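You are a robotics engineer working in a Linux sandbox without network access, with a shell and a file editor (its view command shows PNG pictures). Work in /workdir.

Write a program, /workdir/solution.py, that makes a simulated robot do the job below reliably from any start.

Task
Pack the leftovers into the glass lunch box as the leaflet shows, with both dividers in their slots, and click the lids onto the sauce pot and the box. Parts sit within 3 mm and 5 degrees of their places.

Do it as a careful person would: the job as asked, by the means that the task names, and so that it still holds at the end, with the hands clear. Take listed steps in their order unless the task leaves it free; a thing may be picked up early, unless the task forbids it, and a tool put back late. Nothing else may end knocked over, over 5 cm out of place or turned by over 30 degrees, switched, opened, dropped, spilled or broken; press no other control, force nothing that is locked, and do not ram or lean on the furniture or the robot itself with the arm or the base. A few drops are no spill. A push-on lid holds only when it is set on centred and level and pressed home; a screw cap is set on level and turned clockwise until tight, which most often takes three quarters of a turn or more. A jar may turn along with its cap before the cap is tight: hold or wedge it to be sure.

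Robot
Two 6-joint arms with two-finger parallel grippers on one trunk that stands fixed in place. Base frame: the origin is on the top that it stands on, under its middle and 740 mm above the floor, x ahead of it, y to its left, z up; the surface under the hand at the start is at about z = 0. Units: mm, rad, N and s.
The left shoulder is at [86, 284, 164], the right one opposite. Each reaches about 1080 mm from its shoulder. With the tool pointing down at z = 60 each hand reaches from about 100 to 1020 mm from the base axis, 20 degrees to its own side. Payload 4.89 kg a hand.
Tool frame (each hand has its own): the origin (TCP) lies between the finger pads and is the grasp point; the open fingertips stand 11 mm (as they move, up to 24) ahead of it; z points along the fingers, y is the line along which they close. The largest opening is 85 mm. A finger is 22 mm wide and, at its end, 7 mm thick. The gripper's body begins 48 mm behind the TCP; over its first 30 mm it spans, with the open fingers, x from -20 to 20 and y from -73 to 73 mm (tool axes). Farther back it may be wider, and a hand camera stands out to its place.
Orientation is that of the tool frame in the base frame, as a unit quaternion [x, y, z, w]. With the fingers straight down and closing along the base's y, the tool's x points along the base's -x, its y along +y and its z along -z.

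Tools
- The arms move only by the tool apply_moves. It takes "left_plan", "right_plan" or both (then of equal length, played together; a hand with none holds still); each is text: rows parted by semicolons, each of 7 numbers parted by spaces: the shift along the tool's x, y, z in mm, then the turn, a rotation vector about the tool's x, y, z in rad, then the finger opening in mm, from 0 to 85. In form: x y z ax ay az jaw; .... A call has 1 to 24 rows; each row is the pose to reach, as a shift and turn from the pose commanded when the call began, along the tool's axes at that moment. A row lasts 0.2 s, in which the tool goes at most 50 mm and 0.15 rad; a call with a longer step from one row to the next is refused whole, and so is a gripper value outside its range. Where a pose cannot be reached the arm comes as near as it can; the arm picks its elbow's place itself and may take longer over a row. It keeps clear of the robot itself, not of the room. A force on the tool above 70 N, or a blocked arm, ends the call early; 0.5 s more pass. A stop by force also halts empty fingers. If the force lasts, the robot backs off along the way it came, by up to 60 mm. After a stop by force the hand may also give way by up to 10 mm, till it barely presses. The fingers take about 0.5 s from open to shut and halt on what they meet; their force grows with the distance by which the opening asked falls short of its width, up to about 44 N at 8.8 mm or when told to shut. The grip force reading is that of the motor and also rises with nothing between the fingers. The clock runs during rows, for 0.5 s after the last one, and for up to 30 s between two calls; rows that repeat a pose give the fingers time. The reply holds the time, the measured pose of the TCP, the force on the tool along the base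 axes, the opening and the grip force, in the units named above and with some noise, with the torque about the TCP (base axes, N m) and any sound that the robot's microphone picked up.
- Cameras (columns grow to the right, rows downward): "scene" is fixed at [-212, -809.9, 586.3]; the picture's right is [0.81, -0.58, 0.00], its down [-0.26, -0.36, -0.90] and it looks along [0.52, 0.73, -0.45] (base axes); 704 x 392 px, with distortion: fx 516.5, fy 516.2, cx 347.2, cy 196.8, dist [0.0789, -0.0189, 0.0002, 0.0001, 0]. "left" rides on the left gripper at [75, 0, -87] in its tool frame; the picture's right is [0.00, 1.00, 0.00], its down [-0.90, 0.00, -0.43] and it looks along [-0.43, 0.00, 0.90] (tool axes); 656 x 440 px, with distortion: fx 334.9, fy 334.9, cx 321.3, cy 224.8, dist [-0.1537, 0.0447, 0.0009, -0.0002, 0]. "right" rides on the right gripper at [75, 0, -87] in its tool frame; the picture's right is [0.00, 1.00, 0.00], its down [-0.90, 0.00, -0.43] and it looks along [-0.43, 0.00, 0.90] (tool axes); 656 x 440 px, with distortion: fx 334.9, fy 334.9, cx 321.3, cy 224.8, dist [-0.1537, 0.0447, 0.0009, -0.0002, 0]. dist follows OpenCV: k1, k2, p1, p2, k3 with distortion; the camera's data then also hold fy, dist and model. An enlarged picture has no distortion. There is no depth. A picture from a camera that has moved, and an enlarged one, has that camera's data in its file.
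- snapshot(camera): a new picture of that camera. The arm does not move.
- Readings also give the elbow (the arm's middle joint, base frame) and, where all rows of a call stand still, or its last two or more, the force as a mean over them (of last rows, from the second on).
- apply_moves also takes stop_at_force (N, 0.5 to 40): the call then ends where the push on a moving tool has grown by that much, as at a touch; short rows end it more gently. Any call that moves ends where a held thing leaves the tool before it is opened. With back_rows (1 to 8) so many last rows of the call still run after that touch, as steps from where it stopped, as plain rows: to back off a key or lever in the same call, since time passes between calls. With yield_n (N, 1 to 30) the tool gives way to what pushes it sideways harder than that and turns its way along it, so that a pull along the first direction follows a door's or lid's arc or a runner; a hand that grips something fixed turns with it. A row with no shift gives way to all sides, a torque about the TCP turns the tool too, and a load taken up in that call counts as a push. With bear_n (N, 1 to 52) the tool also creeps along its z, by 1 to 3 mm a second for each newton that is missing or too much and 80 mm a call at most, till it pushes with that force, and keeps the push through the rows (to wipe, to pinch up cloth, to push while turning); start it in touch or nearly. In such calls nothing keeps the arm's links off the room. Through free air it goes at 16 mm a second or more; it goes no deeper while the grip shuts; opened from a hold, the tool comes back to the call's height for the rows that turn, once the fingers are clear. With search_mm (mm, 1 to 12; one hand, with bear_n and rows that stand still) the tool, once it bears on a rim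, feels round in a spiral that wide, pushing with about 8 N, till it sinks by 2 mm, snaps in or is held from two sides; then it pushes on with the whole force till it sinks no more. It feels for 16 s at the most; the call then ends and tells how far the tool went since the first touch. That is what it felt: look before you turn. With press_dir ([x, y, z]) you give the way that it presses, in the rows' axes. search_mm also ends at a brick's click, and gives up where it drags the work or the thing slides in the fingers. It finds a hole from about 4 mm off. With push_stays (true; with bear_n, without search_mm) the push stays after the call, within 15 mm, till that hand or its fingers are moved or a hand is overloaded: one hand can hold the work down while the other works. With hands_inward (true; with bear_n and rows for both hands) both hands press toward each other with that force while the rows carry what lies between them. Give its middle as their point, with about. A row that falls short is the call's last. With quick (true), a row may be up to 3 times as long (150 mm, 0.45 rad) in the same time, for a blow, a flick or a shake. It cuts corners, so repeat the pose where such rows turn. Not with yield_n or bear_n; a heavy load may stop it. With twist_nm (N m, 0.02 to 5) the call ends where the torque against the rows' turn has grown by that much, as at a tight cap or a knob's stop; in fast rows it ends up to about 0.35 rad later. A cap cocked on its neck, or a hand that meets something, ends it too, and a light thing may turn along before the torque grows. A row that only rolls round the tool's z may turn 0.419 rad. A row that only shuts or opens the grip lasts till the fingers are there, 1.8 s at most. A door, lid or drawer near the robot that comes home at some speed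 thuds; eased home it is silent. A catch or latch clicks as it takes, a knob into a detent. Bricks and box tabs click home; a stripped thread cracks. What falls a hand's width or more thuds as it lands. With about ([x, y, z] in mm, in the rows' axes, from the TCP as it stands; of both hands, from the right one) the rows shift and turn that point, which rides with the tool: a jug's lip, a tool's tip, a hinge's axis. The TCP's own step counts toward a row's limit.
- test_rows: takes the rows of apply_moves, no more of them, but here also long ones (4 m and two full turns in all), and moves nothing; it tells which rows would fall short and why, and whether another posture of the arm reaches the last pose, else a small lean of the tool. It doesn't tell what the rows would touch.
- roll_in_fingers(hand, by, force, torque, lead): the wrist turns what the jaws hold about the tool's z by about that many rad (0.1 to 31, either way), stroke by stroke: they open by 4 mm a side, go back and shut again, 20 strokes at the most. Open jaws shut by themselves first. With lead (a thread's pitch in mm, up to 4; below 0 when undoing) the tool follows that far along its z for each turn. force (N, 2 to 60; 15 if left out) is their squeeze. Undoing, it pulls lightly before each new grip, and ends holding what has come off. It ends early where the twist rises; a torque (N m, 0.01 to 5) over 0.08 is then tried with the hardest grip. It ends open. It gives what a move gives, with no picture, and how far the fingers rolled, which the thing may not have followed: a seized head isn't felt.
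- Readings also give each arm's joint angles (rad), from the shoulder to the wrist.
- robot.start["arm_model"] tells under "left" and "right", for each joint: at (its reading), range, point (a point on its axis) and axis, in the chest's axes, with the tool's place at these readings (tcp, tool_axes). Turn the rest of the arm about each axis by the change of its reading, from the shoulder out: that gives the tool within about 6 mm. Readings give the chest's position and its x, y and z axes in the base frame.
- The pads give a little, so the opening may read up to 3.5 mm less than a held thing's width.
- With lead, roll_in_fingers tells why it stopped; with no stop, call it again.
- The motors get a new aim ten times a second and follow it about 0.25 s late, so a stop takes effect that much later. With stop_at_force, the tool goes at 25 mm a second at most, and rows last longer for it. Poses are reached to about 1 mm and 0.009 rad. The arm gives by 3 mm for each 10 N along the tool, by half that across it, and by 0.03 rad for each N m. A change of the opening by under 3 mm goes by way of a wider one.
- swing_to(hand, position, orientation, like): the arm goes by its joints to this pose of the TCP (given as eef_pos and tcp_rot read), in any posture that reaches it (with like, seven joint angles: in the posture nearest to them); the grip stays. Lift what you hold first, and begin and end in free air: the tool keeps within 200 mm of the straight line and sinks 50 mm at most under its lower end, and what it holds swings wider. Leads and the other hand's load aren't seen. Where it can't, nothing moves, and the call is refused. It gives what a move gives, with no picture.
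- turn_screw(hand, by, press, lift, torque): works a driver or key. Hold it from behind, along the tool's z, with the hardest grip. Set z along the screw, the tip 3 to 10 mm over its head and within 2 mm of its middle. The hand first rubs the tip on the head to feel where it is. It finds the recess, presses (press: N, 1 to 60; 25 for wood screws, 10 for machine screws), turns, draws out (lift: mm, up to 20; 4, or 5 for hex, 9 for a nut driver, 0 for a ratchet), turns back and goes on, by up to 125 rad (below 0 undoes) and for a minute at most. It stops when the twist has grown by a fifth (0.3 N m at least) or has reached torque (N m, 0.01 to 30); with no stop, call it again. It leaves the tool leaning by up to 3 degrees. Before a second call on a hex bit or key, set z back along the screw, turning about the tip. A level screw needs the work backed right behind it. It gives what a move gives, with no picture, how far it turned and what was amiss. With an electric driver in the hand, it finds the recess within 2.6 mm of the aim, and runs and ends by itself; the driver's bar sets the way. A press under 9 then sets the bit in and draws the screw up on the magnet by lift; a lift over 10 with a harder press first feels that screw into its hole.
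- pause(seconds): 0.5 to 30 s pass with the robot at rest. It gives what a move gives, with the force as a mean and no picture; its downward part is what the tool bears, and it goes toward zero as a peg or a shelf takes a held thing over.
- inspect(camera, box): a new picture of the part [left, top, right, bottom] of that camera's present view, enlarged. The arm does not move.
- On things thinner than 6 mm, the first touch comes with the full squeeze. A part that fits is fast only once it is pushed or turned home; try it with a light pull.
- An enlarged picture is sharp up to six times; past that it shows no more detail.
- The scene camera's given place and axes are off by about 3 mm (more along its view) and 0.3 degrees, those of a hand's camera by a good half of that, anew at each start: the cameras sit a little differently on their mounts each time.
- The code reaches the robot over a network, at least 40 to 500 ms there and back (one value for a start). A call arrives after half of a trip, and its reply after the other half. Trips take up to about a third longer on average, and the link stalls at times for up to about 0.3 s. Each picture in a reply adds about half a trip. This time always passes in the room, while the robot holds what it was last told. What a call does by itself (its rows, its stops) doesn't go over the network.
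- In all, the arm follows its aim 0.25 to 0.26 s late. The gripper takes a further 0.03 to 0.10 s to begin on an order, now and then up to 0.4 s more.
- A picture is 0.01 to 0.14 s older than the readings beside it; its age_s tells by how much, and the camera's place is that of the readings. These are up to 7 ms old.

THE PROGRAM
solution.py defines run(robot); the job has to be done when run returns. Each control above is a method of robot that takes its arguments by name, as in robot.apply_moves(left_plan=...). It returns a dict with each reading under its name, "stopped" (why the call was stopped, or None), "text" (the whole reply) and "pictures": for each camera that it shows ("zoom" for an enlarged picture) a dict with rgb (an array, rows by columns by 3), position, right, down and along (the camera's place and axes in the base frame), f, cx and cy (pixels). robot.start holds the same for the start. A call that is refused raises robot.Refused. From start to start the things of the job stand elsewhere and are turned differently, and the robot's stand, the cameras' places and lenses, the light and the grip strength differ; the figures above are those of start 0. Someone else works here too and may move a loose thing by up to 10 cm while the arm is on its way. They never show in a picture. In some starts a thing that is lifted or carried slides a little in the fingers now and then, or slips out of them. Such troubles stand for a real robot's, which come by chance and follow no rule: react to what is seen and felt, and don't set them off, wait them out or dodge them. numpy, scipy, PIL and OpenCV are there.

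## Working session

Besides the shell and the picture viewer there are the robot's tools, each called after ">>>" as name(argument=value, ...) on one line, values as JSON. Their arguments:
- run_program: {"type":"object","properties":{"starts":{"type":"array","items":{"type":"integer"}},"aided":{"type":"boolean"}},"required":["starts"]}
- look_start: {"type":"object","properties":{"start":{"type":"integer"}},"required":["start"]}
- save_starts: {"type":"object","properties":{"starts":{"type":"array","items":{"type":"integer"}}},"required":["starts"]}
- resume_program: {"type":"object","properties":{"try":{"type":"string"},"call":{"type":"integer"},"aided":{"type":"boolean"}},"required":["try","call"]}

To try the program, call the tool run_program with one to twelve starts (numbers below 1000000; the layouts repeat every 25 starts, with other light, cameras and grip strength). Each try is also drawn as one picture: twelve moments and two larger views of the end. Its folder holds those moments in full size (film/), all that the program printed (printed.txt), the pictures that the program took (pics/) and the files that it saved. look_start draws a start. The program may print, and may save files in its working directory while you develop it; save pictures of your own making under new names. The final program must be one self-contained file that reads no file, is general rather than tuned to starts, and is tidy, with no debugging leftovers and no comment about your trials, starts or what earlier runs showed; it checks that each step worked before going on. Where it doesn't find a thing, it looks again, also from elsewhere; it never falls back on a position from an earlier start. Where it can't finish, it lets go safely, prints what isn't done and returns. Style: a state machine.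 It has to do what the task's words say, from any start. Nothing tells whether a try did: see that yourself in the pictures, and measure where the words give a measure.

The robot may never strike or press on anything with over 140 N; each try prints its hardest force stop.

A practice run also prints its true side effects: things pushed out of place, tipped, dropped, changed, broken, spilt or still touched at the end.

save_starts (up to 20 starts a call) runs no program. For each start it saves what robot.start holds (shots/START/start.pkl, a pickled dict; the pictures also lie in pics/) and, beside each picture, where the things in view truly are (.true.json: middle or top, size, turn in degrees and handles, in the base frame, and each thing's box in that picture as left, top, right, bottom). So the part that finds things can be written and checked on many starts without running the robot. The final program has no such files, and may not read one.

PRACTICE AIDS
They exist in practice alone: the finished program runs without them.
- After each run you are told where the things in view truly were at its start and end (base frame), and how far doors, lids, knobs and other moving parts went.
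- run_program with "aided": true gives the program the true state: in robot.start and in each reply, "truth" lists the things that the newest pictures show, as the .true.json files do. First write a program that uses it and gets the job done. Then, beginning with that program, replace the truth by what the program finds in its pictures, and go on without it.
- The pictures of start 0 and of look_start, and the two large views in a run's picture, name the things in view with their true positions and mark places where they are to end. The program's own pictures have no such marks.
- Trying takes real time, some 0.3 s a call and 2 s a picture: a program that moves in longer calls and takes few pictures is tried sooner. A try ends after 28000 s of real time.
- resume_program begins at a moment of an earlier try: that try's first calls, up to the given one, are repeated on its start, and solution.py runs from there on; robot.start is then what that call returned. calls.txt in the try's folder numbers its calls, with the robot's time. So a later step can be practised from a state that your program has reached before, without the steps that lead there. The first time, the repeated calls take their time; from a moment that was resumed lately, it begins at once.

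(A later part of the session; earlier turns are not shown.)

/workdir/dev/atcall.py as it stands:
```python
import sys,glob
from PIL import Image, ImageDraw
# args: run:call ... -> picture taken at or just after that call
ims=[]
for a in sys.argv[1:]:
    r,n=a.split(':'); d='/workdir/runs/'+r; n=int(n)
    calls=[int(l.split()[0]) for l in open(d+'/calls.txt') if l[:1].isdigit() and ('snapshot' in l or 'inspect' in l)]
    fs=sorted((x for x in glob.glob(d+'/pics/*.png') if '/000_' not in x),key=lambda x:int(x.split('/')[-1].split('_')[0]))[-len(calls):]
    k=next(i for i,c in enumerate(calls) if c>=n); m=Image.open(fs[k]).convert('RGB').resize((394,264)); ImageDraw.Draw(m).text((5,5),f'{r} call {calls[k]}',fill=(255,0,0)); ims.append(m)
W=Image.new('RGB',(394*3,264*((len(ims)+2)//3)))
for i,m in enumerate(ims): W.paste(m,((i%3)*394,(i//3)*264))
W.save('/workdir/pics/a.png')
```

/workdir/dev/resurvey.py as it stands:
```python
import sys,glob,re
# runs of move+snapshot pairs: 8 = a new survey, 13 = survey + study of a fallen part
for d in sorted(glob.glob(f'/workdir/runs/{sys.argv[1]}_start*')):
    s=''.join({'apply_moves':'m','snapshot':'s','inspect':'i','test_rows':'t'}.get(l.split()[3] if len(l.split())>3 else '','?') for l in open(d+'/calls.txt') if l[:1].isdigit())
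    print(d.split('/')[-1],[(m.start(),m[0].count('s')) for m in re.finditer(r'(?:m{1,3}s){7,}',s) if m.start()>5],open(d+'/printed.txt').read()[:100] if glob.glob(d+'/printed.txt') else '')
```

>>> run_program(starts=[169,170,171,172,173,174,175,176,177,178,179,180])

```text
start 169: the program ran to its end; ended at 710 s after 454 calls; force stops 0; side effects: none; picture: runs/042_start169/film.png
truly, at the start (base frame, mm): glass lunch box middle [322.0, -120.0, 30.0], turned -10.0 degrees; divider middle [259.0, 73.0, 31.0], turned -58.0 degrees; divider middle [285.0, 32.0, 31.0], turned -58.0 degrees; meatball middle [395.0, 186.0, 16.0], turned -36.0 degrees; meatball middle [285.0, 304.0, 21.0], turned 5.0 degrees; cornbread middle [119.0, 190.0, 17.0], turned -11.0 degrees; sauce pot middle [142.0, -112.0, 18.0], turned -81.0 degrees; sauce pot lid middle [384.0, 109.0, 6.0], turned -170.0 degrees; lunch box lid middle [271.0, -377.0, 21.0], turned 58.0 degrees; leaflet middle [558.0, -84.0, 133.0], turned -91.0 degrees; supper plate middle [355.0, 317.0, 10.0], turned -115.0 degrees
truly, at the end (base frame, mm): glass lunch box middle [322.0, -121.0, 30.0], turned -10.0 degrees; divider middle [292.0, -114.0, 31.0], turned -10.0 degrees; divider middle [352.0, -126.0, 31.0], turned -10.0 degrees; meatball middle [254.0, -147.0, 22.0], turned 165.0 degrees; meatball middle [262.0, -109.0, 22.0], turned -45.0 degrees; meatball middle [267.0, -73.0, 22.0], turned 166.0 degrees; cornbread middle [322.0, -121.0, 23.0], turned -11.0 degrees; sauce pot middle [383.0, -131.0, 24.0], turned -31.0 degrees; sauce pot lid middle [383.0, -131.0, 41.0], turned -104.0 degrees; lunch box lid middle [322.0, -121.0, 70.0], turned 170.0 degrees;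 supper plate middle [355.0, 317.0, 10.0], turned -115.0 degrees; drying block middle [271.0, 54.0, 12.0], turned -58.0 degrees; leaflet middle [558.0, -84.0, 133.0], turned -91.0 degrees

start 170: the program ran to its end; ended at 839 s after 411 calls; force stops 0; side effects: none; picture: runs/042_start170/film.png
truly, at the start (base frame, mm): glass lunch box middle [388.0, -79.0, 30.0], turned 113.0 degrees; divider middle [340.0, 165.0, 31.0], turned -114.0 degrees; divider middle [320.0, 121.0, 31.0], turned -114.0 degrees; meatball middle [472.0, 114.0, 16.0], turned -52.0 degrees; meatball middle [449.0, 238.0, 16.0], turned 141.0 degrees; meatball middle [423.0, 514.0, 16.0], turned -70.0 degrees; cornbread middle [177.0, 7.0, 17.0], turned -76.0 degrees; sauce pot middle [172.0, -68.0, 18.0], turned 138.0 degrees; sauce pot lid middle [172.0, -179.0, 6.0], turned 121.0 degrees; lunch box lid middle [348.0, -369.0, 21.0], turned -85.0 degrees; leaflet middle [619.0, 53.0, 133.0], turned -92.0 degrees; supper plate middle [360.0, 342.0, 10.0], turned -90.0 degrees; drying block middle [330.0, 143.0, 12.0], turned -114.0 degrees
truly, at the end (base frame, mm): glass lunch box middle [388.0, -79.0, 30.0], turned 113.0 degrees; divider middle [400.0, -107.0, 31.0], turned -67.0 degrees; divider middle [375.0, -50.0, 31.0], turned -67.0 degrees; meatball middle [399.0, -6.0, 22.0], turned -83.0 degrees; meatball middle [362.0, -22.0, 22.0], turned 155.0 degrees; meatball middle [328.0, -37.0, 22.0], turned -25.0 degrees; cornbread middle [387.0, -79.0, 23.0], turned -66.0 degrees; sauce pot middle [413.0, -135.0, 24.0], turned 145.0 degrees; sauce pot lid middle [413.0, -135.0, 41.0], turned 141.0 degrees; lunch box lid middle [388.0, -79.0, 70.0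], turned -67.0 degrees; supper plate middle [360.0, 342.0, 10.0], turned -90.0 degrees; drying block middle [329.0, 141.0, 12.0], turned -115.0 degrees; leaflet middle [619.0, 53.0, 133.0], turned -92.0 degrees

start 171: the program ran to its end; ended at 799 s after 404 calls; force stops 0; side effects: none; picture: runs/042_start171/film.png
truly, at the start (base frame, mm): glass lunch box middle [284.0, -48.0, 30.0], turned -89.0 degrees; divider middle [261.0, 145.0, 31.0], turned -95.0 degrees; divider middle [257.0, 97.0, 31.0], turned -95.0 degrees; meatball middle [385.0, 198.0, 16.0], turned -104.0 degrees; meatball middle [349.0, 431.0, 16.0], turned -137.0 degrees; meatball middle [140.0, 118.0, 16.0], turned -27.0 degrees; cornbread middle [385.0, 116.0, 17.0], turned 74.0 degrees; sauce pot middle [426.0, -84.0, 18.0], turned 165.0 degrees; sauce pot lid middle [167.0, -112.0, 6.0], turned 78.0 degrees; lunch box lid middle [334.0, -394.0, 21.0], turned -3.0 degrees; supper plate middle [310.0, 292.0, 10.0], turned -90.0 degrees; leaflet middle [574.0, -65.0, 133.0], turned -90.0 degrees; drying block middle [259.0, 121.0, 12.0], turned -95.0 degrees
truly, at the end (base frame, mm): glass lunch box middle [284.0, -48.0, 30.0], turned -89.0 degrees; divider middle [285.0, -79.0, 31.0], turned -89.0 degrees; meatball middle [323.0, 16.0, 22.0], turned -134.0 degrees; meatball middle [243.0, 14.0, 22.0], turned -124.0 degrees; meatball middle [285.0, 15.0, 22.0], turned -17.0 degrees; cornbread middle [284.0, -48.0, 23.0], turned 91.0 degrees; sauce pot middle [285.0, -110.0, 24.0], turned 139.0 degrees; sauce pot lid middle [285.0, -110.0, 41.0], turned 18.0 degrees; lunch box lid middle [284.0, -48.0, 70.0], turned 91.0 degrees; supper plate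 middle [310.0, 292.0, 10.0], turned -90.0 degrees; drying block middle [259.0, 119.0, 12.0], turned -95.0 degrees; leaflet middle [574.0, -65.0, 133.0], turned -90.0 degrees

start 172: the program ran to its end; ended at 773 s after 421 calls; force stops 0; side effects: none; picture: runs/042_start172/film.png
truly, at the start (base frame, mm): glass lunch box middle [374.0, -93.0, 30.0], turned 89.0 degrees; divider middle [177.0, 136.0, 31.0], turned -86.0 degrees; divider middle [181.0, 89.0, 31.0], turned -86.0 degrees; meatball middle [157.0, 357.0, 16.0], turned -167.0 degrees; meatball middle [248.0, 6.0, 16.0], turned -176.0 degrees; meatball middle [432.0, 345.0, 16.0], turned 3.0 degrees; cornbread middle [259.0, 440.0, 17.0], turned 132.0 degrees; sauce pot middle [163.0, 24.0, 18.0], turned 9.0 degrees; sauce pot lid middle [370.0, -248.0, 6.0], turned -23.0 degrees; lunch box lid middle [343.0, -416.0, 21.0], turned 175.0 degrees; leaflet middle [564.0, -112.0, 133.0], turned -91.0 degrees; supper plate middle [310.0, 292.0, 10.0], turned -90.0 degrees; drying block middle [179.0, 112.0, 12.0], turned -86.0 degrees
truly, at the end (base frame, mm): glass lunch box middle [374.0, -94.0, 30.0], turned 90.0 degrees; divider middle [374.0, -62.0, 31.0], turned -90.0 degrees; divider middle [375.0, -125.0, 31.0], turned -90.0 degrees; meatball middle [375.0, -32.0, 22.0], turned -88.0 degrees; meatball middle [413.0, -31.0, 22.0], turned 164.0 degrees; meatball middle [336.0, -31.0, 22.0], turned -122.0 degrees; cornbread middle [375.0, -93.0, 23.0], turned 90.0 degrees; sauce pot middle [375.0, -157.0, 24.0], turned -33.0 degrees; sauce pot lid middle [375.0, -157.0, 41.0], turned 12.0 degrees; lunch box lid middle [374.0, -94.0, 70.0], turned -90.0 degrees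; supper plate middle [310.0, 292.0, 10.0], turned -90.0 degrees; drying block middle [179.0, 113.0, 12.0], turned -86.0 degrees; leaflet middle [564.0, -112.0, 133.0], turned -91.0 degrees

start 173: the program ran to its end; ended at 518 s after 343 calls; force stops 0; side effects: none; picture: runs/042_start173/film.png
truly, at the start (base frame, mm): glass lunch box middle [242.0, -14.0, 30.0], turned 108.0 degrees; divider middle [305.0, 192.0, 31.0], turned -90.0 degrees; divider middle [305.0, 144.0, 31.0], turned -90.0 degrees; meatball middle [97.0, 34.0, 16.0], turned 136.0 degrees; meatball middle [398.0, 350.0, 21.0], turned 60.0 degrees; meatball middle [458.0, 164.0, 16.0], turned -64.0 degrees; cornbread middle [329.0, 278.0, 17.0], turned 153.0 degrees; sauce pot middle [404.0, -138.0, 18.0], turned -104.0 degrees; sauce pot lid middle [379.0, -10.0, 6.0], turned 106.0 degrees; lunch box lid middle [404.0, -351.0, 21.0], turned 143.0 degrees; leaflet middle [609.0, 27.0, 133.0], turned -90.0 degrees; supper plate middle [421.0, 393.0, 10.0], turned -71.0 degrees; drying block middle [305.0, 168.0, 12.0], turned -90.0 degrees
truly, at the end (base frame, mm): glass lunch box middle [243.0, -13.0, 30.0], turned 108.0 degrees; divider middle [253.0, -42.0, 31.0], turned -71.0 degrees; divider middle [232.0, 16.0, 31.0], turned -72.0 degrees; meatball middle [187.0, 33.0, 22.0], turned 60.0 degrees; meatball middle [225.0, 45.0, 22.0], turned 42.0 degrees; meatball middle [260.0, 58.0, 22.0], turned -112.0 degrees; cornbread middle [244.0, -13.0, 23.0], turned 109.0 degrees; sauce pot middle [263.0, -71.0, 24.0], turned -87.0 degrees; sauce pot lid middle [263.0, -71.0, 41.0], turned 148.0 degrees; lunch box lid middle [243.0, -13.0, 70.0], turned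 -72.0 degrees; supper plate middle [421.0, 393.0, 10.0], turned -71.0 degrees; drying block middle [305.0, 167.0, 12.0], turned -90.0 degrees; leaflet middle [609.0, 27.0, 133.0], turned -90.0 degrees

start 174: the program ran to its end; ended at 588 s after 358 calls; force stops 0; side effects: none; picture: runs/042_start174/film.png
truly, at the start (base frame, mm): glass lunch box middle [206.0, -4.0, 30.0], turned -164.0 degrees; divider middle [390.0, 74.0, 31.0], turned -66.0 degrees; divider middle [410.0, 30.0, 31.0], turned -66.0 degrees; meatball middle [338.0, 200.0, 16.0], turned 61.0 degrees; meatball middle [325.0, 300.0, 21.0], turned 35.0 degrees; cornbread middle [526.0, 287.0, 17.0], turned 34.0 degrees; sauce pot middle [438.0, -133.0, 18.0], turned 81.0 degrees; sauce pot lid middle [206.0, -195.0, 6.0], turned -141.0 degrees; lunch box lid middle [345.0, -409.0, 21.0], turned 42.0 degrees; leaflet middle [606.0, -31.0, 133.0], turned -90.0 degrees; supper plate middle [355.0, 358.0, 10.0], turned -88.0 degrees; drying block middle [400.0, 52.0, 12.0], turned -66.0 degrees
truly, at the end (base frame, mm): glass lunch box middle [207.0, -4.0, 30.0], turned -164.0 degrees; divider middle [237.0, 6.0, 31.0], turned 16.0 degrees; divider middle [178.0, -12.0, 31.0], turned 16.0 degrees; meatball middle [267.0, 13.0, 22.0], turned 26.0 degrees; meatball middle [257.0, 51.0, 22.0], turned -164.0 degrees; meatball middle [279.0, -25.0, 22.0], turned -8.0 degrees; cornbread middle [207.0, -5.0, 23.0], turned 17.0 degrees; sauce pot middle [148.0, -22.0, 24.0], turned -174.0 degrees; sauce pot lid middle [148.0, -22.0, 41.0], turned -35.0 degrees; lunch box lid middle [207.0, -4.0, 70.0], turned -164.0 degrees; supper plate middle [355.0, 358.0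, 10.0], turned -88.0 degrees; drying block middle [400.0, 53.0, 12.0], turned -66.0 degrees

start 175: the program ran to its end; ended at 672 s after 450 calls; force stops 0; side effects: none; picture: runs/042_start175/film.png
truly, at the start (base frame, mm): glass lunch box middle [368.0, -19.0, 30.0], turned 43.0 degrees; divider middle [281.0, 190.0, 31.0], turned -71.0 degrees; divider middle [297.0, 145.0, 31.0], turned -71.0 degrees; meatball middle [125.0, 235.0, 16.0], turned -66.0 degrees; meatball middle [460.0, 130.0, 16.0], turned -84.0 degrees; meatball middle [497.0, 367.0, 21.0], turned 16.0 degrees; cornbread middle [233.0, 447.0, 17.0], turned -37.0 degrees; sauce pot middle [135.0, -124.0, 18.0], turned 157.0 degrees; sauce pot lid middle [436.0, -231.0, 6.0], turned 102.0 degrees; lunch box lid middle [444.0, -378.0, 21.0], turned 161.0 degrees; leaflet middle [614.0, 10.0, 133.0], turned -93.0 degrees; supper plate middle [420.0, 370.0, 10.0], turned -82.0 degrees
truly, at the end (base frame, mm): glass lunch box middle [372.0, -21.0, 30.0], turned 43.0 degrees; divider middle [348.0, -41.0, 31.0], turned -138.0 degrees; divider middle [395.0, 1.0, 31.0], turned 43.0 degrees; meatball middle [443.0, -7.0, 22.0], turned 160.0 degrees; meatball middle [417.0, 22.0, 22.0], turned -54.0 degrees; meatball middle [390.0, 51.0, 22.0], turned -129.0 degrees; cornbread middle [372.0, -21.0, 23.0], turned 43.0 degrees; lunch box lid middle [372.0, -21.0, 70.0], turned -138.0 degrees; supper plate middle [420.0, 370.0, 10.0], turned -82.0 degrees; drying block middle [288.0, 169.0, 12.0], turned -71.0 degrees

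start 176: the program ran to its end; ended at 529 s after 335 calls; force stops 0; side effects: none; picture: runs/042_start176/film.png
truly, at the start (base frame, mm): glass lunch box middle [384.0, 38.0, 30.0], turned 13.0 degrees; divider middle [233.0, 230.0, 31.0], turned -89.0 degrees; divider middle [234.0, 182.0, 31.0], turned -89.0 degrees; meatball middle [509.0, 404.0, 21.0], turned -94.0 degrees; meatball middle [499.0, 537.0, 16.0], turned -8.0 degrees; meatball middle [441.0, 453.0, 21.0], turned -13.0 degrees; cornbread middle [166.0, 61.0, 17.0], turned 170.0 degrees; sauce pot middle [216.0, -104.0, 18.0], turned 115.0 degrees; sauce pot lid middle [329.0, -101.0, 6.0], turned -177.0 degrees; lunch box lid middle [265.0, -301.0, 21.0], turned -49.0 degrees; leaflet middle [620.0, -10.0, 133.0], turned -90.0 degrees; supper plate middle [445.0, 385.0, 10.0], turned -93.0 degrees; drying block middle [234.0, 206.0, 12.0], turned -89.0 degrees
truly, at the end (base frame, mm): glass lunch box middle [382.0, 39.0, 30.0], turned 14.0 degrees; divider middle [352.0, 31.0, 31.0], turned 14.0 degrees; divider middle [412.0, 47.0, 31.0], turned -166.0 degrees; meatball middle [313.0, 61.0, 22.0], turned -95.0 degrees; meatball middle [330.0, -12.0, 22.0], turned 120.0 degrees; meatball middle [321.0, 25.0, 22.0], turned -40.0 degrees; cornbread middle [382.0, 39.0, 23.0], turned -167.0 degrees; sauce pot middle [444.0, 54.0, 24.0], turned 26.0 degrees; sauce pot lid middle [444.0, 54.0, 41.0], turned 145.0 degrees; lunch box lid middle [382.0, 39.0, 70.0], turned 14.0 degrees; supper plate middle [445.0, 385.0, 10.0], turned -93.0 degrees; drying block middle [234.0, 207.0, 12.0], turned -89.0 degrees

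start 177: the program ran to its end; ended at 615 s after 367 calls; force stops 0; side effects: none; picture: runs/042_start177/film.png
truly, at the start (base frame, mm): glass lunch box middle [363.0, -159.0, 30.0], turned -88.0 degrees; divider middle [287.0, 113.0, 31.0], turned -118.0 degrees; divider middle [265.0, 71.0, 31.0], turned -118.0 degrees; meatball middle [435.0, 182.0, 16.0], turned 118.0 degrees; meatball middle [293.0, 373.0, 21.0], turned 169.0 degrees; meatball middle [424.0, 517.0, 16.0], turned 23.0 degrees; cornbread middle [505.0, 296.0, 17.0], turned -19.0 degrees; sauce pot middle [205.0, -91.0, 18.0], turned -43.0 degrees; sauce pot lid middle [423.0, 63.0, 6.0], turned 124.0 degrees; lunch box lid middle [255.0, -437.0, 21.0], turned 43.0 degrees; leaflet middle [618.0, -6.0, 133.0], turned -89.0 degrees; supper plate middle [360.0, 342.0, 10.0], turned -90.0 degrees; drying block middle [276.0, 92.0, 12.0], turned -118.0 degrees
truly, at the end (base frame, mm): glass lunch box middle [364.0, -159.0, 30.0], turned -88.0 degrees; divider middle [365.0, -189.0, 31.0], turned -88.0 degrees; divider middle [362.0, -127.0, 31.0], turned -88.0 degrees; meatball middle [361.0, -97.0, 22.0], turned 107.0 degrees; meatball middle [400.0, -95.0, 22.0], turned 93.0 degrees; meatball middle [324.0, -98.0, 22.0], turned 49.0 degrees; cornbread middle [364.0, -159.0, 23.0], turned -88.0 degrees; sauce pot middle [367.0, -220.0, 24.0], turned -63.0 degrees; sauce pot lid middle [367.0, -220.0, 41.0], turned 137.0 degrees; lunch box lid middle [364.0, -159.0, 70.0], turned 92.0 degrees; supper plate middle [360.0, 342.0, 10.0], turned -90.0 degrees; drying block middle [276.0, 92.0, 12.0], turned -118.0 degrees; leaflet middle [618.0, -6.0, 133.0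], turned -89.0 degrees

start 178: the program ran to its end; ended at 540 s after 334 calls; force stops 0; side effects: none; picture: runs/042_start178/film.png
truly, at the start (base frame, mm): glass lunch box middle [187.0, 76.0, 30.0], turned 9.0 degrees; divider middle [271.0, 250.0, 31.0], turned -81.0 degrees; divider middle [279.0, 203.0, 31.0], turned -81.0 degrees; meatball middle [515.0, 325.0, 16.0], turned -65.0 degrees; meatball middle [453.0, 325.0, 16.0], turned 145.0 degrees; meatball middle [433.0, 103.0, 16.0], turned -55.0 degrees; cornbread middle [553.0, 419.0, 17.0], turned -34.0 degrees; sauce pot middle [213.0, -180.0, 18.0], turned -50.0 degrees; sauce pot lid middle [343.0, -21.0, 6.0], turned -29.0 degrees; lunch box lid middle [488.0, -265.0, 21.0], turned 164.0 degrees; leaflet middle [605.0, 61.0, 133.0], turned -92.0 degrees; supper plate middle [360.0, 442.0, 10.0], turned -90.0 degrees; drying block middle [275.0, 226.0, 12.0], turned -81.0 degrees
truly, at the end (base frame, mm): glass lunch box middle [188.0, 73.0, 30.0], turned 11.0 degrees; divider middle [158.0, 67.0, 31.0], turned -169.0 degrees; divider middle [219.0, 80.0, 31.0], turned 11.0 degrees; meatball middle [257.0, 48.0, 22.0], turned -168.0 degrees; meatball middle [248.0, 86.0, 22.0], turned 89.0 degrees; meatball middle [242.0, 124.0, 22.0], turned 167.0 degrees; cornbread middle [189.0, 73.0, 23.0], turned -169.0 degrees; sauce pot middle [127.0, 62.0, 24.0], turned 44.0 degrees; lunch box lid middle [188.0, 73.0, 70.0], turned -169.0 degrees; supper plate middle [360.0, 442.0, 10.0], turned -90.0 degrees; drying block middle [275.0, 226.0, 12.0], turned -81.0 degrees

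start 179: the program ran to its end; ended at 589 s after 393 calls; force stops 0; side effects: none; picture: runs/042_start179/film.png
truly, at the start (base frame, mm): glass lunch box middle [290.0, -130.0, 30.0], turned 170.0 degrees; divider middle [251.0, 124.0, 31.0], turned -85.0 degrees; divider middle [255.0, 76.0, 31.0], turned -85.0 degrees; meatball middle [328.0, 228.0, 21.0], turned 86.0 degrees; meatball middle [414.0, 149.0, 16.0], turned -165.0 degrees; meatball middle [449.0, 304.0, 16.0], turned 111.0 degrees; cornbread middle [66.0, 103.0, 17.0], turned -95.0 degrees; sauce pot middle [114.0, -102.0, 18.0], turned -96.0 degrees; sauce pot lid middle [399.0, 21.0, 6.0], turned -46.0 degrees; lunch box lid middle [343.0, -386.0, 21.0], turned -12.0 degrees; leaflet middle [576.0, -10.0, 133.0], turned -90.0 degrees; supper plate middle [310.0, 292.0, 10.0], turned -90.0 degrees
truly, at the end (base frame, mm): glass lunch box middle [289.0, -131.0, 30.0], turned 170.0 degrees; divider middle [258.0, -125.0, 31.0], turned 170.0 degrees; divider middle [320.0, -137.0, 31.0], turned 170.0 degrees; meatball middle [220.0, -158.0, 22.0], turned -40.0 degrees; meatball middle [228.0, -119.0, 22.0], turned 127.0 degrees; meatball middle [234.0, -81.0, 22.0], turned -51.0 degrees; cornbread middle [289.0, -130.0, 23.0], turned 170.0 degrees; sauce pot middle [351.0, -142.0, 24.0], turned -153.0 degrees; sauce pot lid middle [351.0, -142.0, 41.0], turned -77.0 degrees; lunch box lid middle [289.0, -131.0, 70.0], turned -10.0 degrees; supper plate middle [310.0, 292.0, 10.0], turned -90.0 degrees; drying block middle [253.0, 102.0, 12.0], turned -85.0 degrees; leaflet middle [576.0, -10.0, 133.0], turned -90.0 degrees

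start 180: the program ran to its end; ended at 716 s after 391 calls; force stops 0; side effects: none; picture: runs/042_start180/film.png
truly, at the start (base frame, mm): glass lunch box middle [369.0, 42.0, 30.0], turned 9.0 degrees; divider middle [186.0, 252.0, 31.0], turned -55.0 degrees; divider middle [213.0, 212.0, 31.0], turned -55.0 degrees; meatball middle [522.0, 438.0, 16.0], turned 33.0 degrees; meatball middle [473.0, 562.0, 16.0], turned 85.0 degrees; meatball middle [364.0, 437.0, 21.0], turned 97.0 degrees; cornbread middle [329.0, 230.0, 17.0], turned 52.0 degrees; sauce pot middle [400.0, -101.0, 18.0], turned -32.0 degrees; sauce pot lid middle [181.0, 69.0, 6.0], turned 19.0 degrees; lunch box lid middle [200.0, -177.0, 21.0], turned 19.0 degrees; leaflet middle [607.0, 171.0, 133.0], turned -89.0 degrees; supper plate middle [359.0, 435.0, 10.0], turned -90.0 degrees; drying block middle [199.0, 232.0, 12.0], turned -55.0 degrees
truly, at the end (base frame, mm): glass lunch box middle [370.0, 42.0, 30.0], turned 9.0 degrees; divider middle [400.0, 48.0, 31.0], turned 9.0 degrees; divider middle [339.0, 37.0, 31.0], turned 9.0 degrees; meatball middle [314.0, -5.0, 22.0], turned -30.0 degrees; meatball middle [302.0, 71.0, 22.0], turned 40.0 degrees; meatball middle [309.0, 33.0, 22.0], turned 3.0 degrees; cornbread middle [370.0, 42.0, 23.0], turned 9.0 degrees; sauce pot middle [431.0, 52.0, 24.0], turned 1.0 degrees; sauce pot lid middle [431.0, 52.0, 41.0], turned 59.0 degrees; lunch box lid middle [370.0, 42.0, 70.0], turned 9.0 degrees; supper plate middle [359.0, 435.0, 10.0], turned -90.0 degrees; leaflet middle [607.0, 171.0, 133.0], turned -89.0 degrees; drying block middle [199.0, 233.0, 12.0], turned -55.0 degrees
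```

```bash
cd /workdir; cat dev/err.py; for d in runs/042_*; do echo "$d: $(cat $d/printed.txt)"; done; python3 dev/resurvey.py 042
python3 dev/err.py <<'E'
169 322 -121 -10| d 292 -114 d 352 -126 m 254 -147 m 262 -109 m 267 -73 c 322 -121 p 383 -131
170 388 -79 113| d 400 -107 d 375 -50 m 399 -6 m 362 -22 m 328 -37 c 387 -79 p 413 -135
171 284 -48 -89| d 285 -79 m 323 16 m 243 14 m 285 15 c 284 -48 p 285 -110
172 374 -94 90| d 374 -62 d 375 -125 m 375 -32 m 413 -31 m 336 -31 c 375 -93 p 375 -157
173 243 -13 108| d 253 -42 d 232 16 m 187 33 m 225 45 m 260 58 c 244 -13 p 263 -71
174 207 -4 -164| d 237 6 d 178 -12 m 267 13 m 257 51 m 279 -25 c 207 -5 p 148 -22
175 372 -21 43| d 348 -41 d 395 1 m 443 -7 m 417 22 m 390 51 c 372 -21
176 382 39 14| d 352 31 d 412 47 m 313 61 m 330 -12 m 321 25 c 382 39 p 444 54
177 364 -159 -88| d 365 -189 d 362 -127 m 361 -97 m 400 -95 m 324 -98 c 364 -159 p 367 -220
178 188 73 11| d 158 67 d 219 80 m 257 48 m 248 86 m 242 124 c 189 73 p 127 62
179 289 -131 170| d 258 -125 d 320 -137 m 220 -158 m 228 -119 m 234 -81 c 289 -130 p 351 -142
180 370 42 9| d 400 48 d 339 37 m 314 -5 m 302 71 m 309 33 c 370 42 p 431 52
E
```

```text
import sys,numpy as np
# stdin lines: start bx by yaw | d x y ... (d divider, m ball, c cornbread, p pot)
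for l in sys.stdin:
    h,r=l.split('|'); s,bx,by,yaw=map(float,h.split()); w=r.split(); it=[(w[i],np.array([float(w[i+1])-bx,float(w[i+2])-by])) for i in range(0,len(w),3)]
    a=np.radians(yaw); R=np.array([[np.cos(a),np.sin(a)],[-np.sin(a),np.cos(a)]]); it=[(k,R@p) for k,p in it]
    sg=np.sign([p[0] for k,p in it if k=='m'][0])
    P={'d':[(31,0),(-31,0)],'m':[(62.5*sg,y) for y in(-38.5,0,38.5)],'c':[(0,0)],'p':[(-62.5*sg,0)]}
    e=[(k,min(np.hypot(*(p-q)) for q in P[k])) for k,p in it]
    print(int(s),' '.join(f'{k}{x:.1f}' for k,x in e),'max %.1f'%max(x for _,x in e))
runs/042_start169: 
runs/042_start170: 
runs/042_start171: 
runs/042_start172: 
runs/042_start173: 
runs/042_start174: 
runs/042_start175: 
runs/042_start176: 
runs/042_start177: 
runs/042_start178: 
runs/042_start179: 
runs/042_start180: 
042_start169 [(46, 13)] 
042_start170 [(47, 13), (354, 13)] 
042_start171 [(206, 13)] 
042_start172 [(132, 11)] 
042_start173 [] 
042_start174 [] 
042_start175 [(257, 11)] 
042_start176 [] 
042_start177 [] 
042_start178 [] 
042_start179 [] 
042_start180 [(86, 11)] 
169 d1.7 d0.7 m1.1 m1.9 m0.8 c0.0 p1.0 max 1.9
170 d0.5 d1.0 m0.4 m1.7 m0.5 c1.0 p1.6 max 1.7
171 d0.5 m1.8 m1.4 m2.2 c0.0 p0.5 max 2.2
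172 d1.0 d1.0 m1.1 m0.7 m0.7 c1.4 p1.1 max 1.4
173 d0.6 d1.5 m1.5 m1.9 m0.5 c1.0 p1.6 max 1.9
174 d1.5 d1.0 m0.2 m0.9 m1.8 c1.0 p1.3 max 1.8
175 d1.8 d0.9 m1.1 m0.8 m1.9 c0.0 max 1.9
176 d0.5 d0.5 m1.0 m1.6 m1.2 c0.0 p1.4 max 1.6
177 d1.0 d1.4 m0.9 m0.4 m0.7 c0.0 p1.7 max 1.7
178 d0.4 d1.2 m0.9 m1.7 m1.3 c1.0 p1.0 max 1.7
179 d0.8 d0.8 m0.8 m1.3 m1.2 c1.0 p0.5 max 1.3
180 d1.3 d0.4 m0.9 m0.8 m1.1 c0.0 p0.8 max 1.3
```

```bash
cd /workdir; for s in 171 175 178; do echo == $s; grep -n -E 'snapshot|inspect' runs/042_start$s/calls.txt | tail -22 | cut -c1-70 | awk '{printf "%s %s %s| ", $1,$3,$4} END{print ""}'; done; sed -n 1,5p runs/042_start171/calls.txt; cat dev/resurvey.py
```

```text
== 171
293:293 s snapshot| 294:294 s inspect| 308:308 s snapshot| 311:311 s snapshot| 313:313 s snapshot| 323:323 s snapshot| 324:324 s inspect| 338:338 s snapshot| 342:342 s snapshot| 344:344 s snapshot| 352:352 s snapshot| 353:353 s inspect| 367:367 s snapshot| 369:369 s snapshot| 371:371 s snapshot| 374:374 s snapshot| 376:376 s snapshot| 386:386 s snapshot| 387:387 s inspect| 389:389 s snapshot| 390:390 s inspect| 403:403 s snapshot| 
== 175
311:311 s snapshot| 322:322 s snapshot| 323:323 s inspect| 335:335 s snapshot| 338:338 s snapshot| 340:340 s snapshot| 350:350 s snapshot| 351:351 s inspect| 365:365 s snapshot| 368:368 s snapshot| 370:370 s snapshot| 380:380 s snapshot| 381:381 s inspect| 395:395 s snapshot| 414:414 s snapshot| 416:416 s snapshot| 418:418 s snapshot| 421:421 s snapshot| 423:423 s snapshot| 435:435 s snapshot| 436:436 s inspect| 449:449 s snapshot| 
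== 178
204:204 s snapshot| 215:215 s snapshot| 216:216 s inspect| 227:227 s snapshot| 231:231 s snapshot| 233:233 s snapshot| 244:244 s snapshot| 245:245 s inspect| 256:256 s snapshot| 259:259 s snapshot| 261:261 s snapshot| 271:271 s snapshot| 272:272 s inspect| 284:284 s snapshot| 301:301 s snapshot| 303:303 s snapshot| 305:305 s snapshot| 309:309 s snapshot| 311:311 s snapshot| 321:321 s snapshot| 322:322 s inspect| 333:333 s snapshot| 
1 1.6 s apply_moves
2 3.5 s apply_moves
3 5.0 s apply_moves
4 7.8 s apply_moves
5 9.9 s apply_moves
import sys,glob,re
# runs of move+snapshot pairs: 8 = a new survey, 13 = survey + study of a fallen part
for d in sorted(glob.glob(f'/workdir/runs/{sys.argv[1]}_start*')):
    s=''.join({'apply_moves':'m','snapshot':'s','inspect':'i','test_rows':'t'}.get(l.split()[3] if len(l.split())>3 else '','?') for l in open(d+'/calls.txt') if l[:1].isdigit())
    print(d.split('/')[-1],[(m.start(),m[0].count('s')) for m in re.finditer(r'(?:m{1,3}s){7,}',s) if m.start()>5],open(d+'/printed.txt').read()[:100] if glob.glob(d+'/printed.txt') else '')
```

```bash
cd /workdir; python3 dev/atcall.py 041_start158:306 >/dev/null; python3 dev/atcall.py 042_start171:367 042_start171:369 042_start171:371 042_start175:414 042_start175:416 042_start175:418 042_start178:301 042_start178:303 042_start178:305; cp pics/a.png pics/b.png; python3 dev/atcall.py 042_start169:40 042_start169:68 042_start169:74 042_start170:40 042_start170:68 042_start170:74 042_start170:345 042_start170:376 042_start170:382 042_start171:200 042_start171:228 042_start171:233
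```

```text
(no output)
```

View /workdir/pics/b.png

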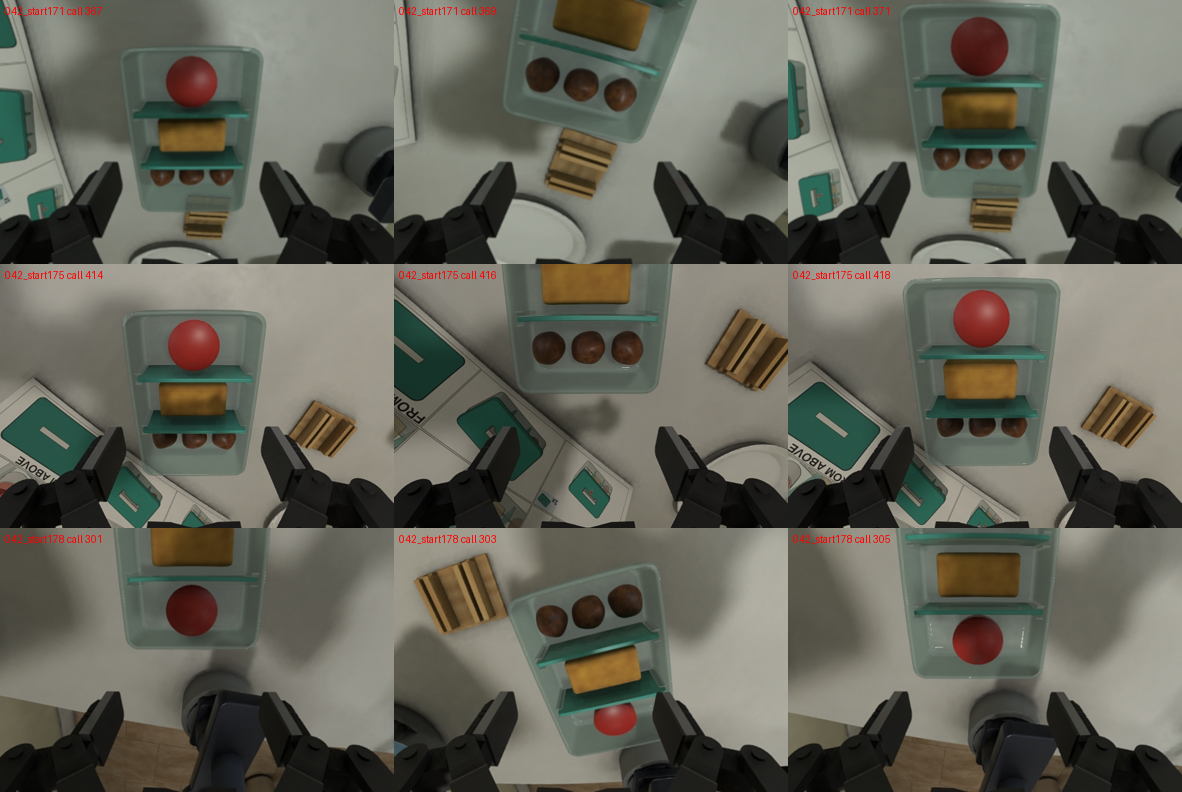

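View /workdir/pics/a.png

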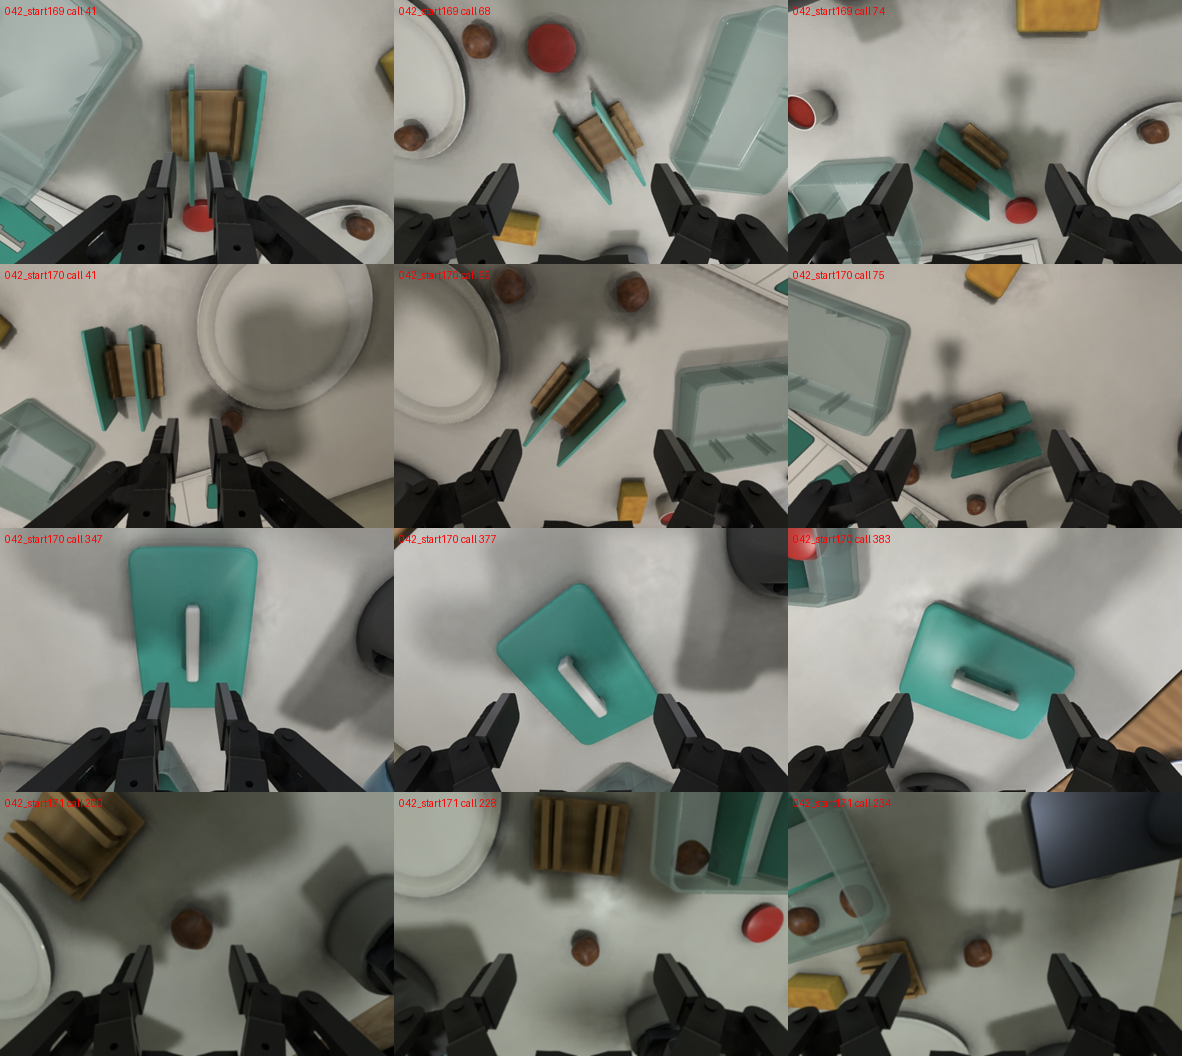

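```bash
cd /workdir; for a in "169 30 50" "170 30 50" "170 343 357" "171 198 210" "175 245 262"; do set -- $a; echo == $1; sed -n "$2,$3p" runs/042_start$1/calls.txt | awk '{printf "%s:%s:%s ", $1,$2,$4} END{print ""}'; done; grep -n "Slipped\|class .*Exception\|class Setback\|raise " solution.py | head -70
```

```text
== 169
30:54.5:apply_moves 31:57.1:apply_moves 32:57.2:snapshot 33:61.4:apply_moves 34:61.5:snapshot 35:65.3:apply_moves 36:65.4:snapshot 37:74.2:test_rows 38:78.4:apply_moves 39:78.4:snapshot 40:80.4:apply_moves 41:80.5:snapshot 42:81.7:apply_moves 43:83.9:apply_moves 44:84.8:apply_moves 45:86.2:apply_moves 46:87.8:apply_moves 47:89.2:apply_moves 48:90.0:apply_moves 49:93.2:apply_moves 50:93.2:snapshot 
== 170
30:67.1:apply_moves 31:70.3:apply_moves 32:70.8:snapshot 33:75.6:apply_moves 34:76.1:snapshot 35:80.4:apply_moves 36:80.9:snapshot 37:93.4:apply_moves 38:96.9:apply_moves 39:97.5:test_rows 40:100.7:apply_moves 41:101.1:snapshot 42:103.7:apply_moves 43:104.2:snapshot 44:107.1:apply_moves 45:108.5:apply_moves 46:110.4:apply_moves 47:112.4:apply_moves 48:113.5:apply_moves 49:115.5:apply_moves 50:118.5:apply_moves 
== 170
343:705.2:apply_moves 344:705.6:snapshot 345:706.7:test_rows 346:709.4:apply_moves 347:709.9:snapshot 348:712.2:apply_moves 349:712.7:snapshot 350:714.5:apply_moves 351:717.0:apply_moves 352:718.3:apply_moves 353:720.0:apply_moves 354:722.0:apply_moves 355:723.1:apply_moves 356:725.3:apply_moves 357:729.3:apply_moves 
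== 171
198:406.5:snapshot 199:408.6:apply_moves 200:409.1:snapshot 201:410.8:apply_moves 202:412.1:apply_moves 203:413.5:apply_moves 204:416.0:apply_moves 205:417.8:apply_moves 206:419.8:apply_moves 207:422.4:apply_moves 208:424.0:apply_moves 209:429.2:apply_moves 210:429.7:snapshot 
== 175
245:398.6:apply_moves 246:399.6:apply_moves 247:401.0:apply_moves 248:401.9:apply_moves 249:402.9:apply_moves 250:403.9:apply_moves 251:404.9:apply_moves 252:405.9:apply_moves 253:407.2:apply_moves 254:409.0:apply_moves 255:410.2:apply_moves 256:410.3:snapshot 257:411.3:test_rows 258:414.1:apply_moves 259:414.2:snapshot 260:415.9:apply_moves 261:416.0:snapshot 262:417.6:apply_moves 
22:class Trouble(Exception):
946:                raise Trouble(stopped)
956:                raise Trouble(f"the {self.name} arm has no clear way")
960:        raise Trouble(f"the {self.name} arm fell short")
1503:        raise Trouble(f"the {missing[0].kind.name} is not to be seen")
1515:                raise Trouble("the views of the box disagree")
1545:            raise Trouble(f"it is not clear how the {part.kind.name} lies")
1569:            raise Trouble(f"the fingers met something beside the {part.kind.name}")
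1587:            raise Trouble("the box is not where it was")
1589:            raise Trouble(f"the {part.kind.name} is no longer in the fingers")
1617:                    raise Trouble(f"the {part.kind.name} found nothing to rest on")
1619:            raise Trouble(f"the {part.kind.name} met something on its way in")
1726:                raise Trouble(f"the {taker.name} hand did not get to the {part.kind.name}")
1799:            raise Trouble("there is no room to look round")
1837:            raise Trouble(f"the fingers met something beside the {self.part.kind.name}")
1847:        raise Trouble(f"no hand can get at the {part.kind.name}")
1856:                raise Trouble(f"the {part.kind.name} is not where it was")
1863:            raise Trouble(f"the fingers missed the {part.kind.name}")
1873:            raise Trouble("the box is not where it was")
1894:            raise Trouble(f"the {part.kind.name} is not seen in the fingers")
1907:        raise Trouble("the divider does not go in past the rim")
1927:            raise Trouble(f"something came along with the {part.kind.name}")
1970:            raise Trouble("there is no room to look into the box")
1996:        raise Trouble(f"the {parts[0].kind.name} is not seen in its place")
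```

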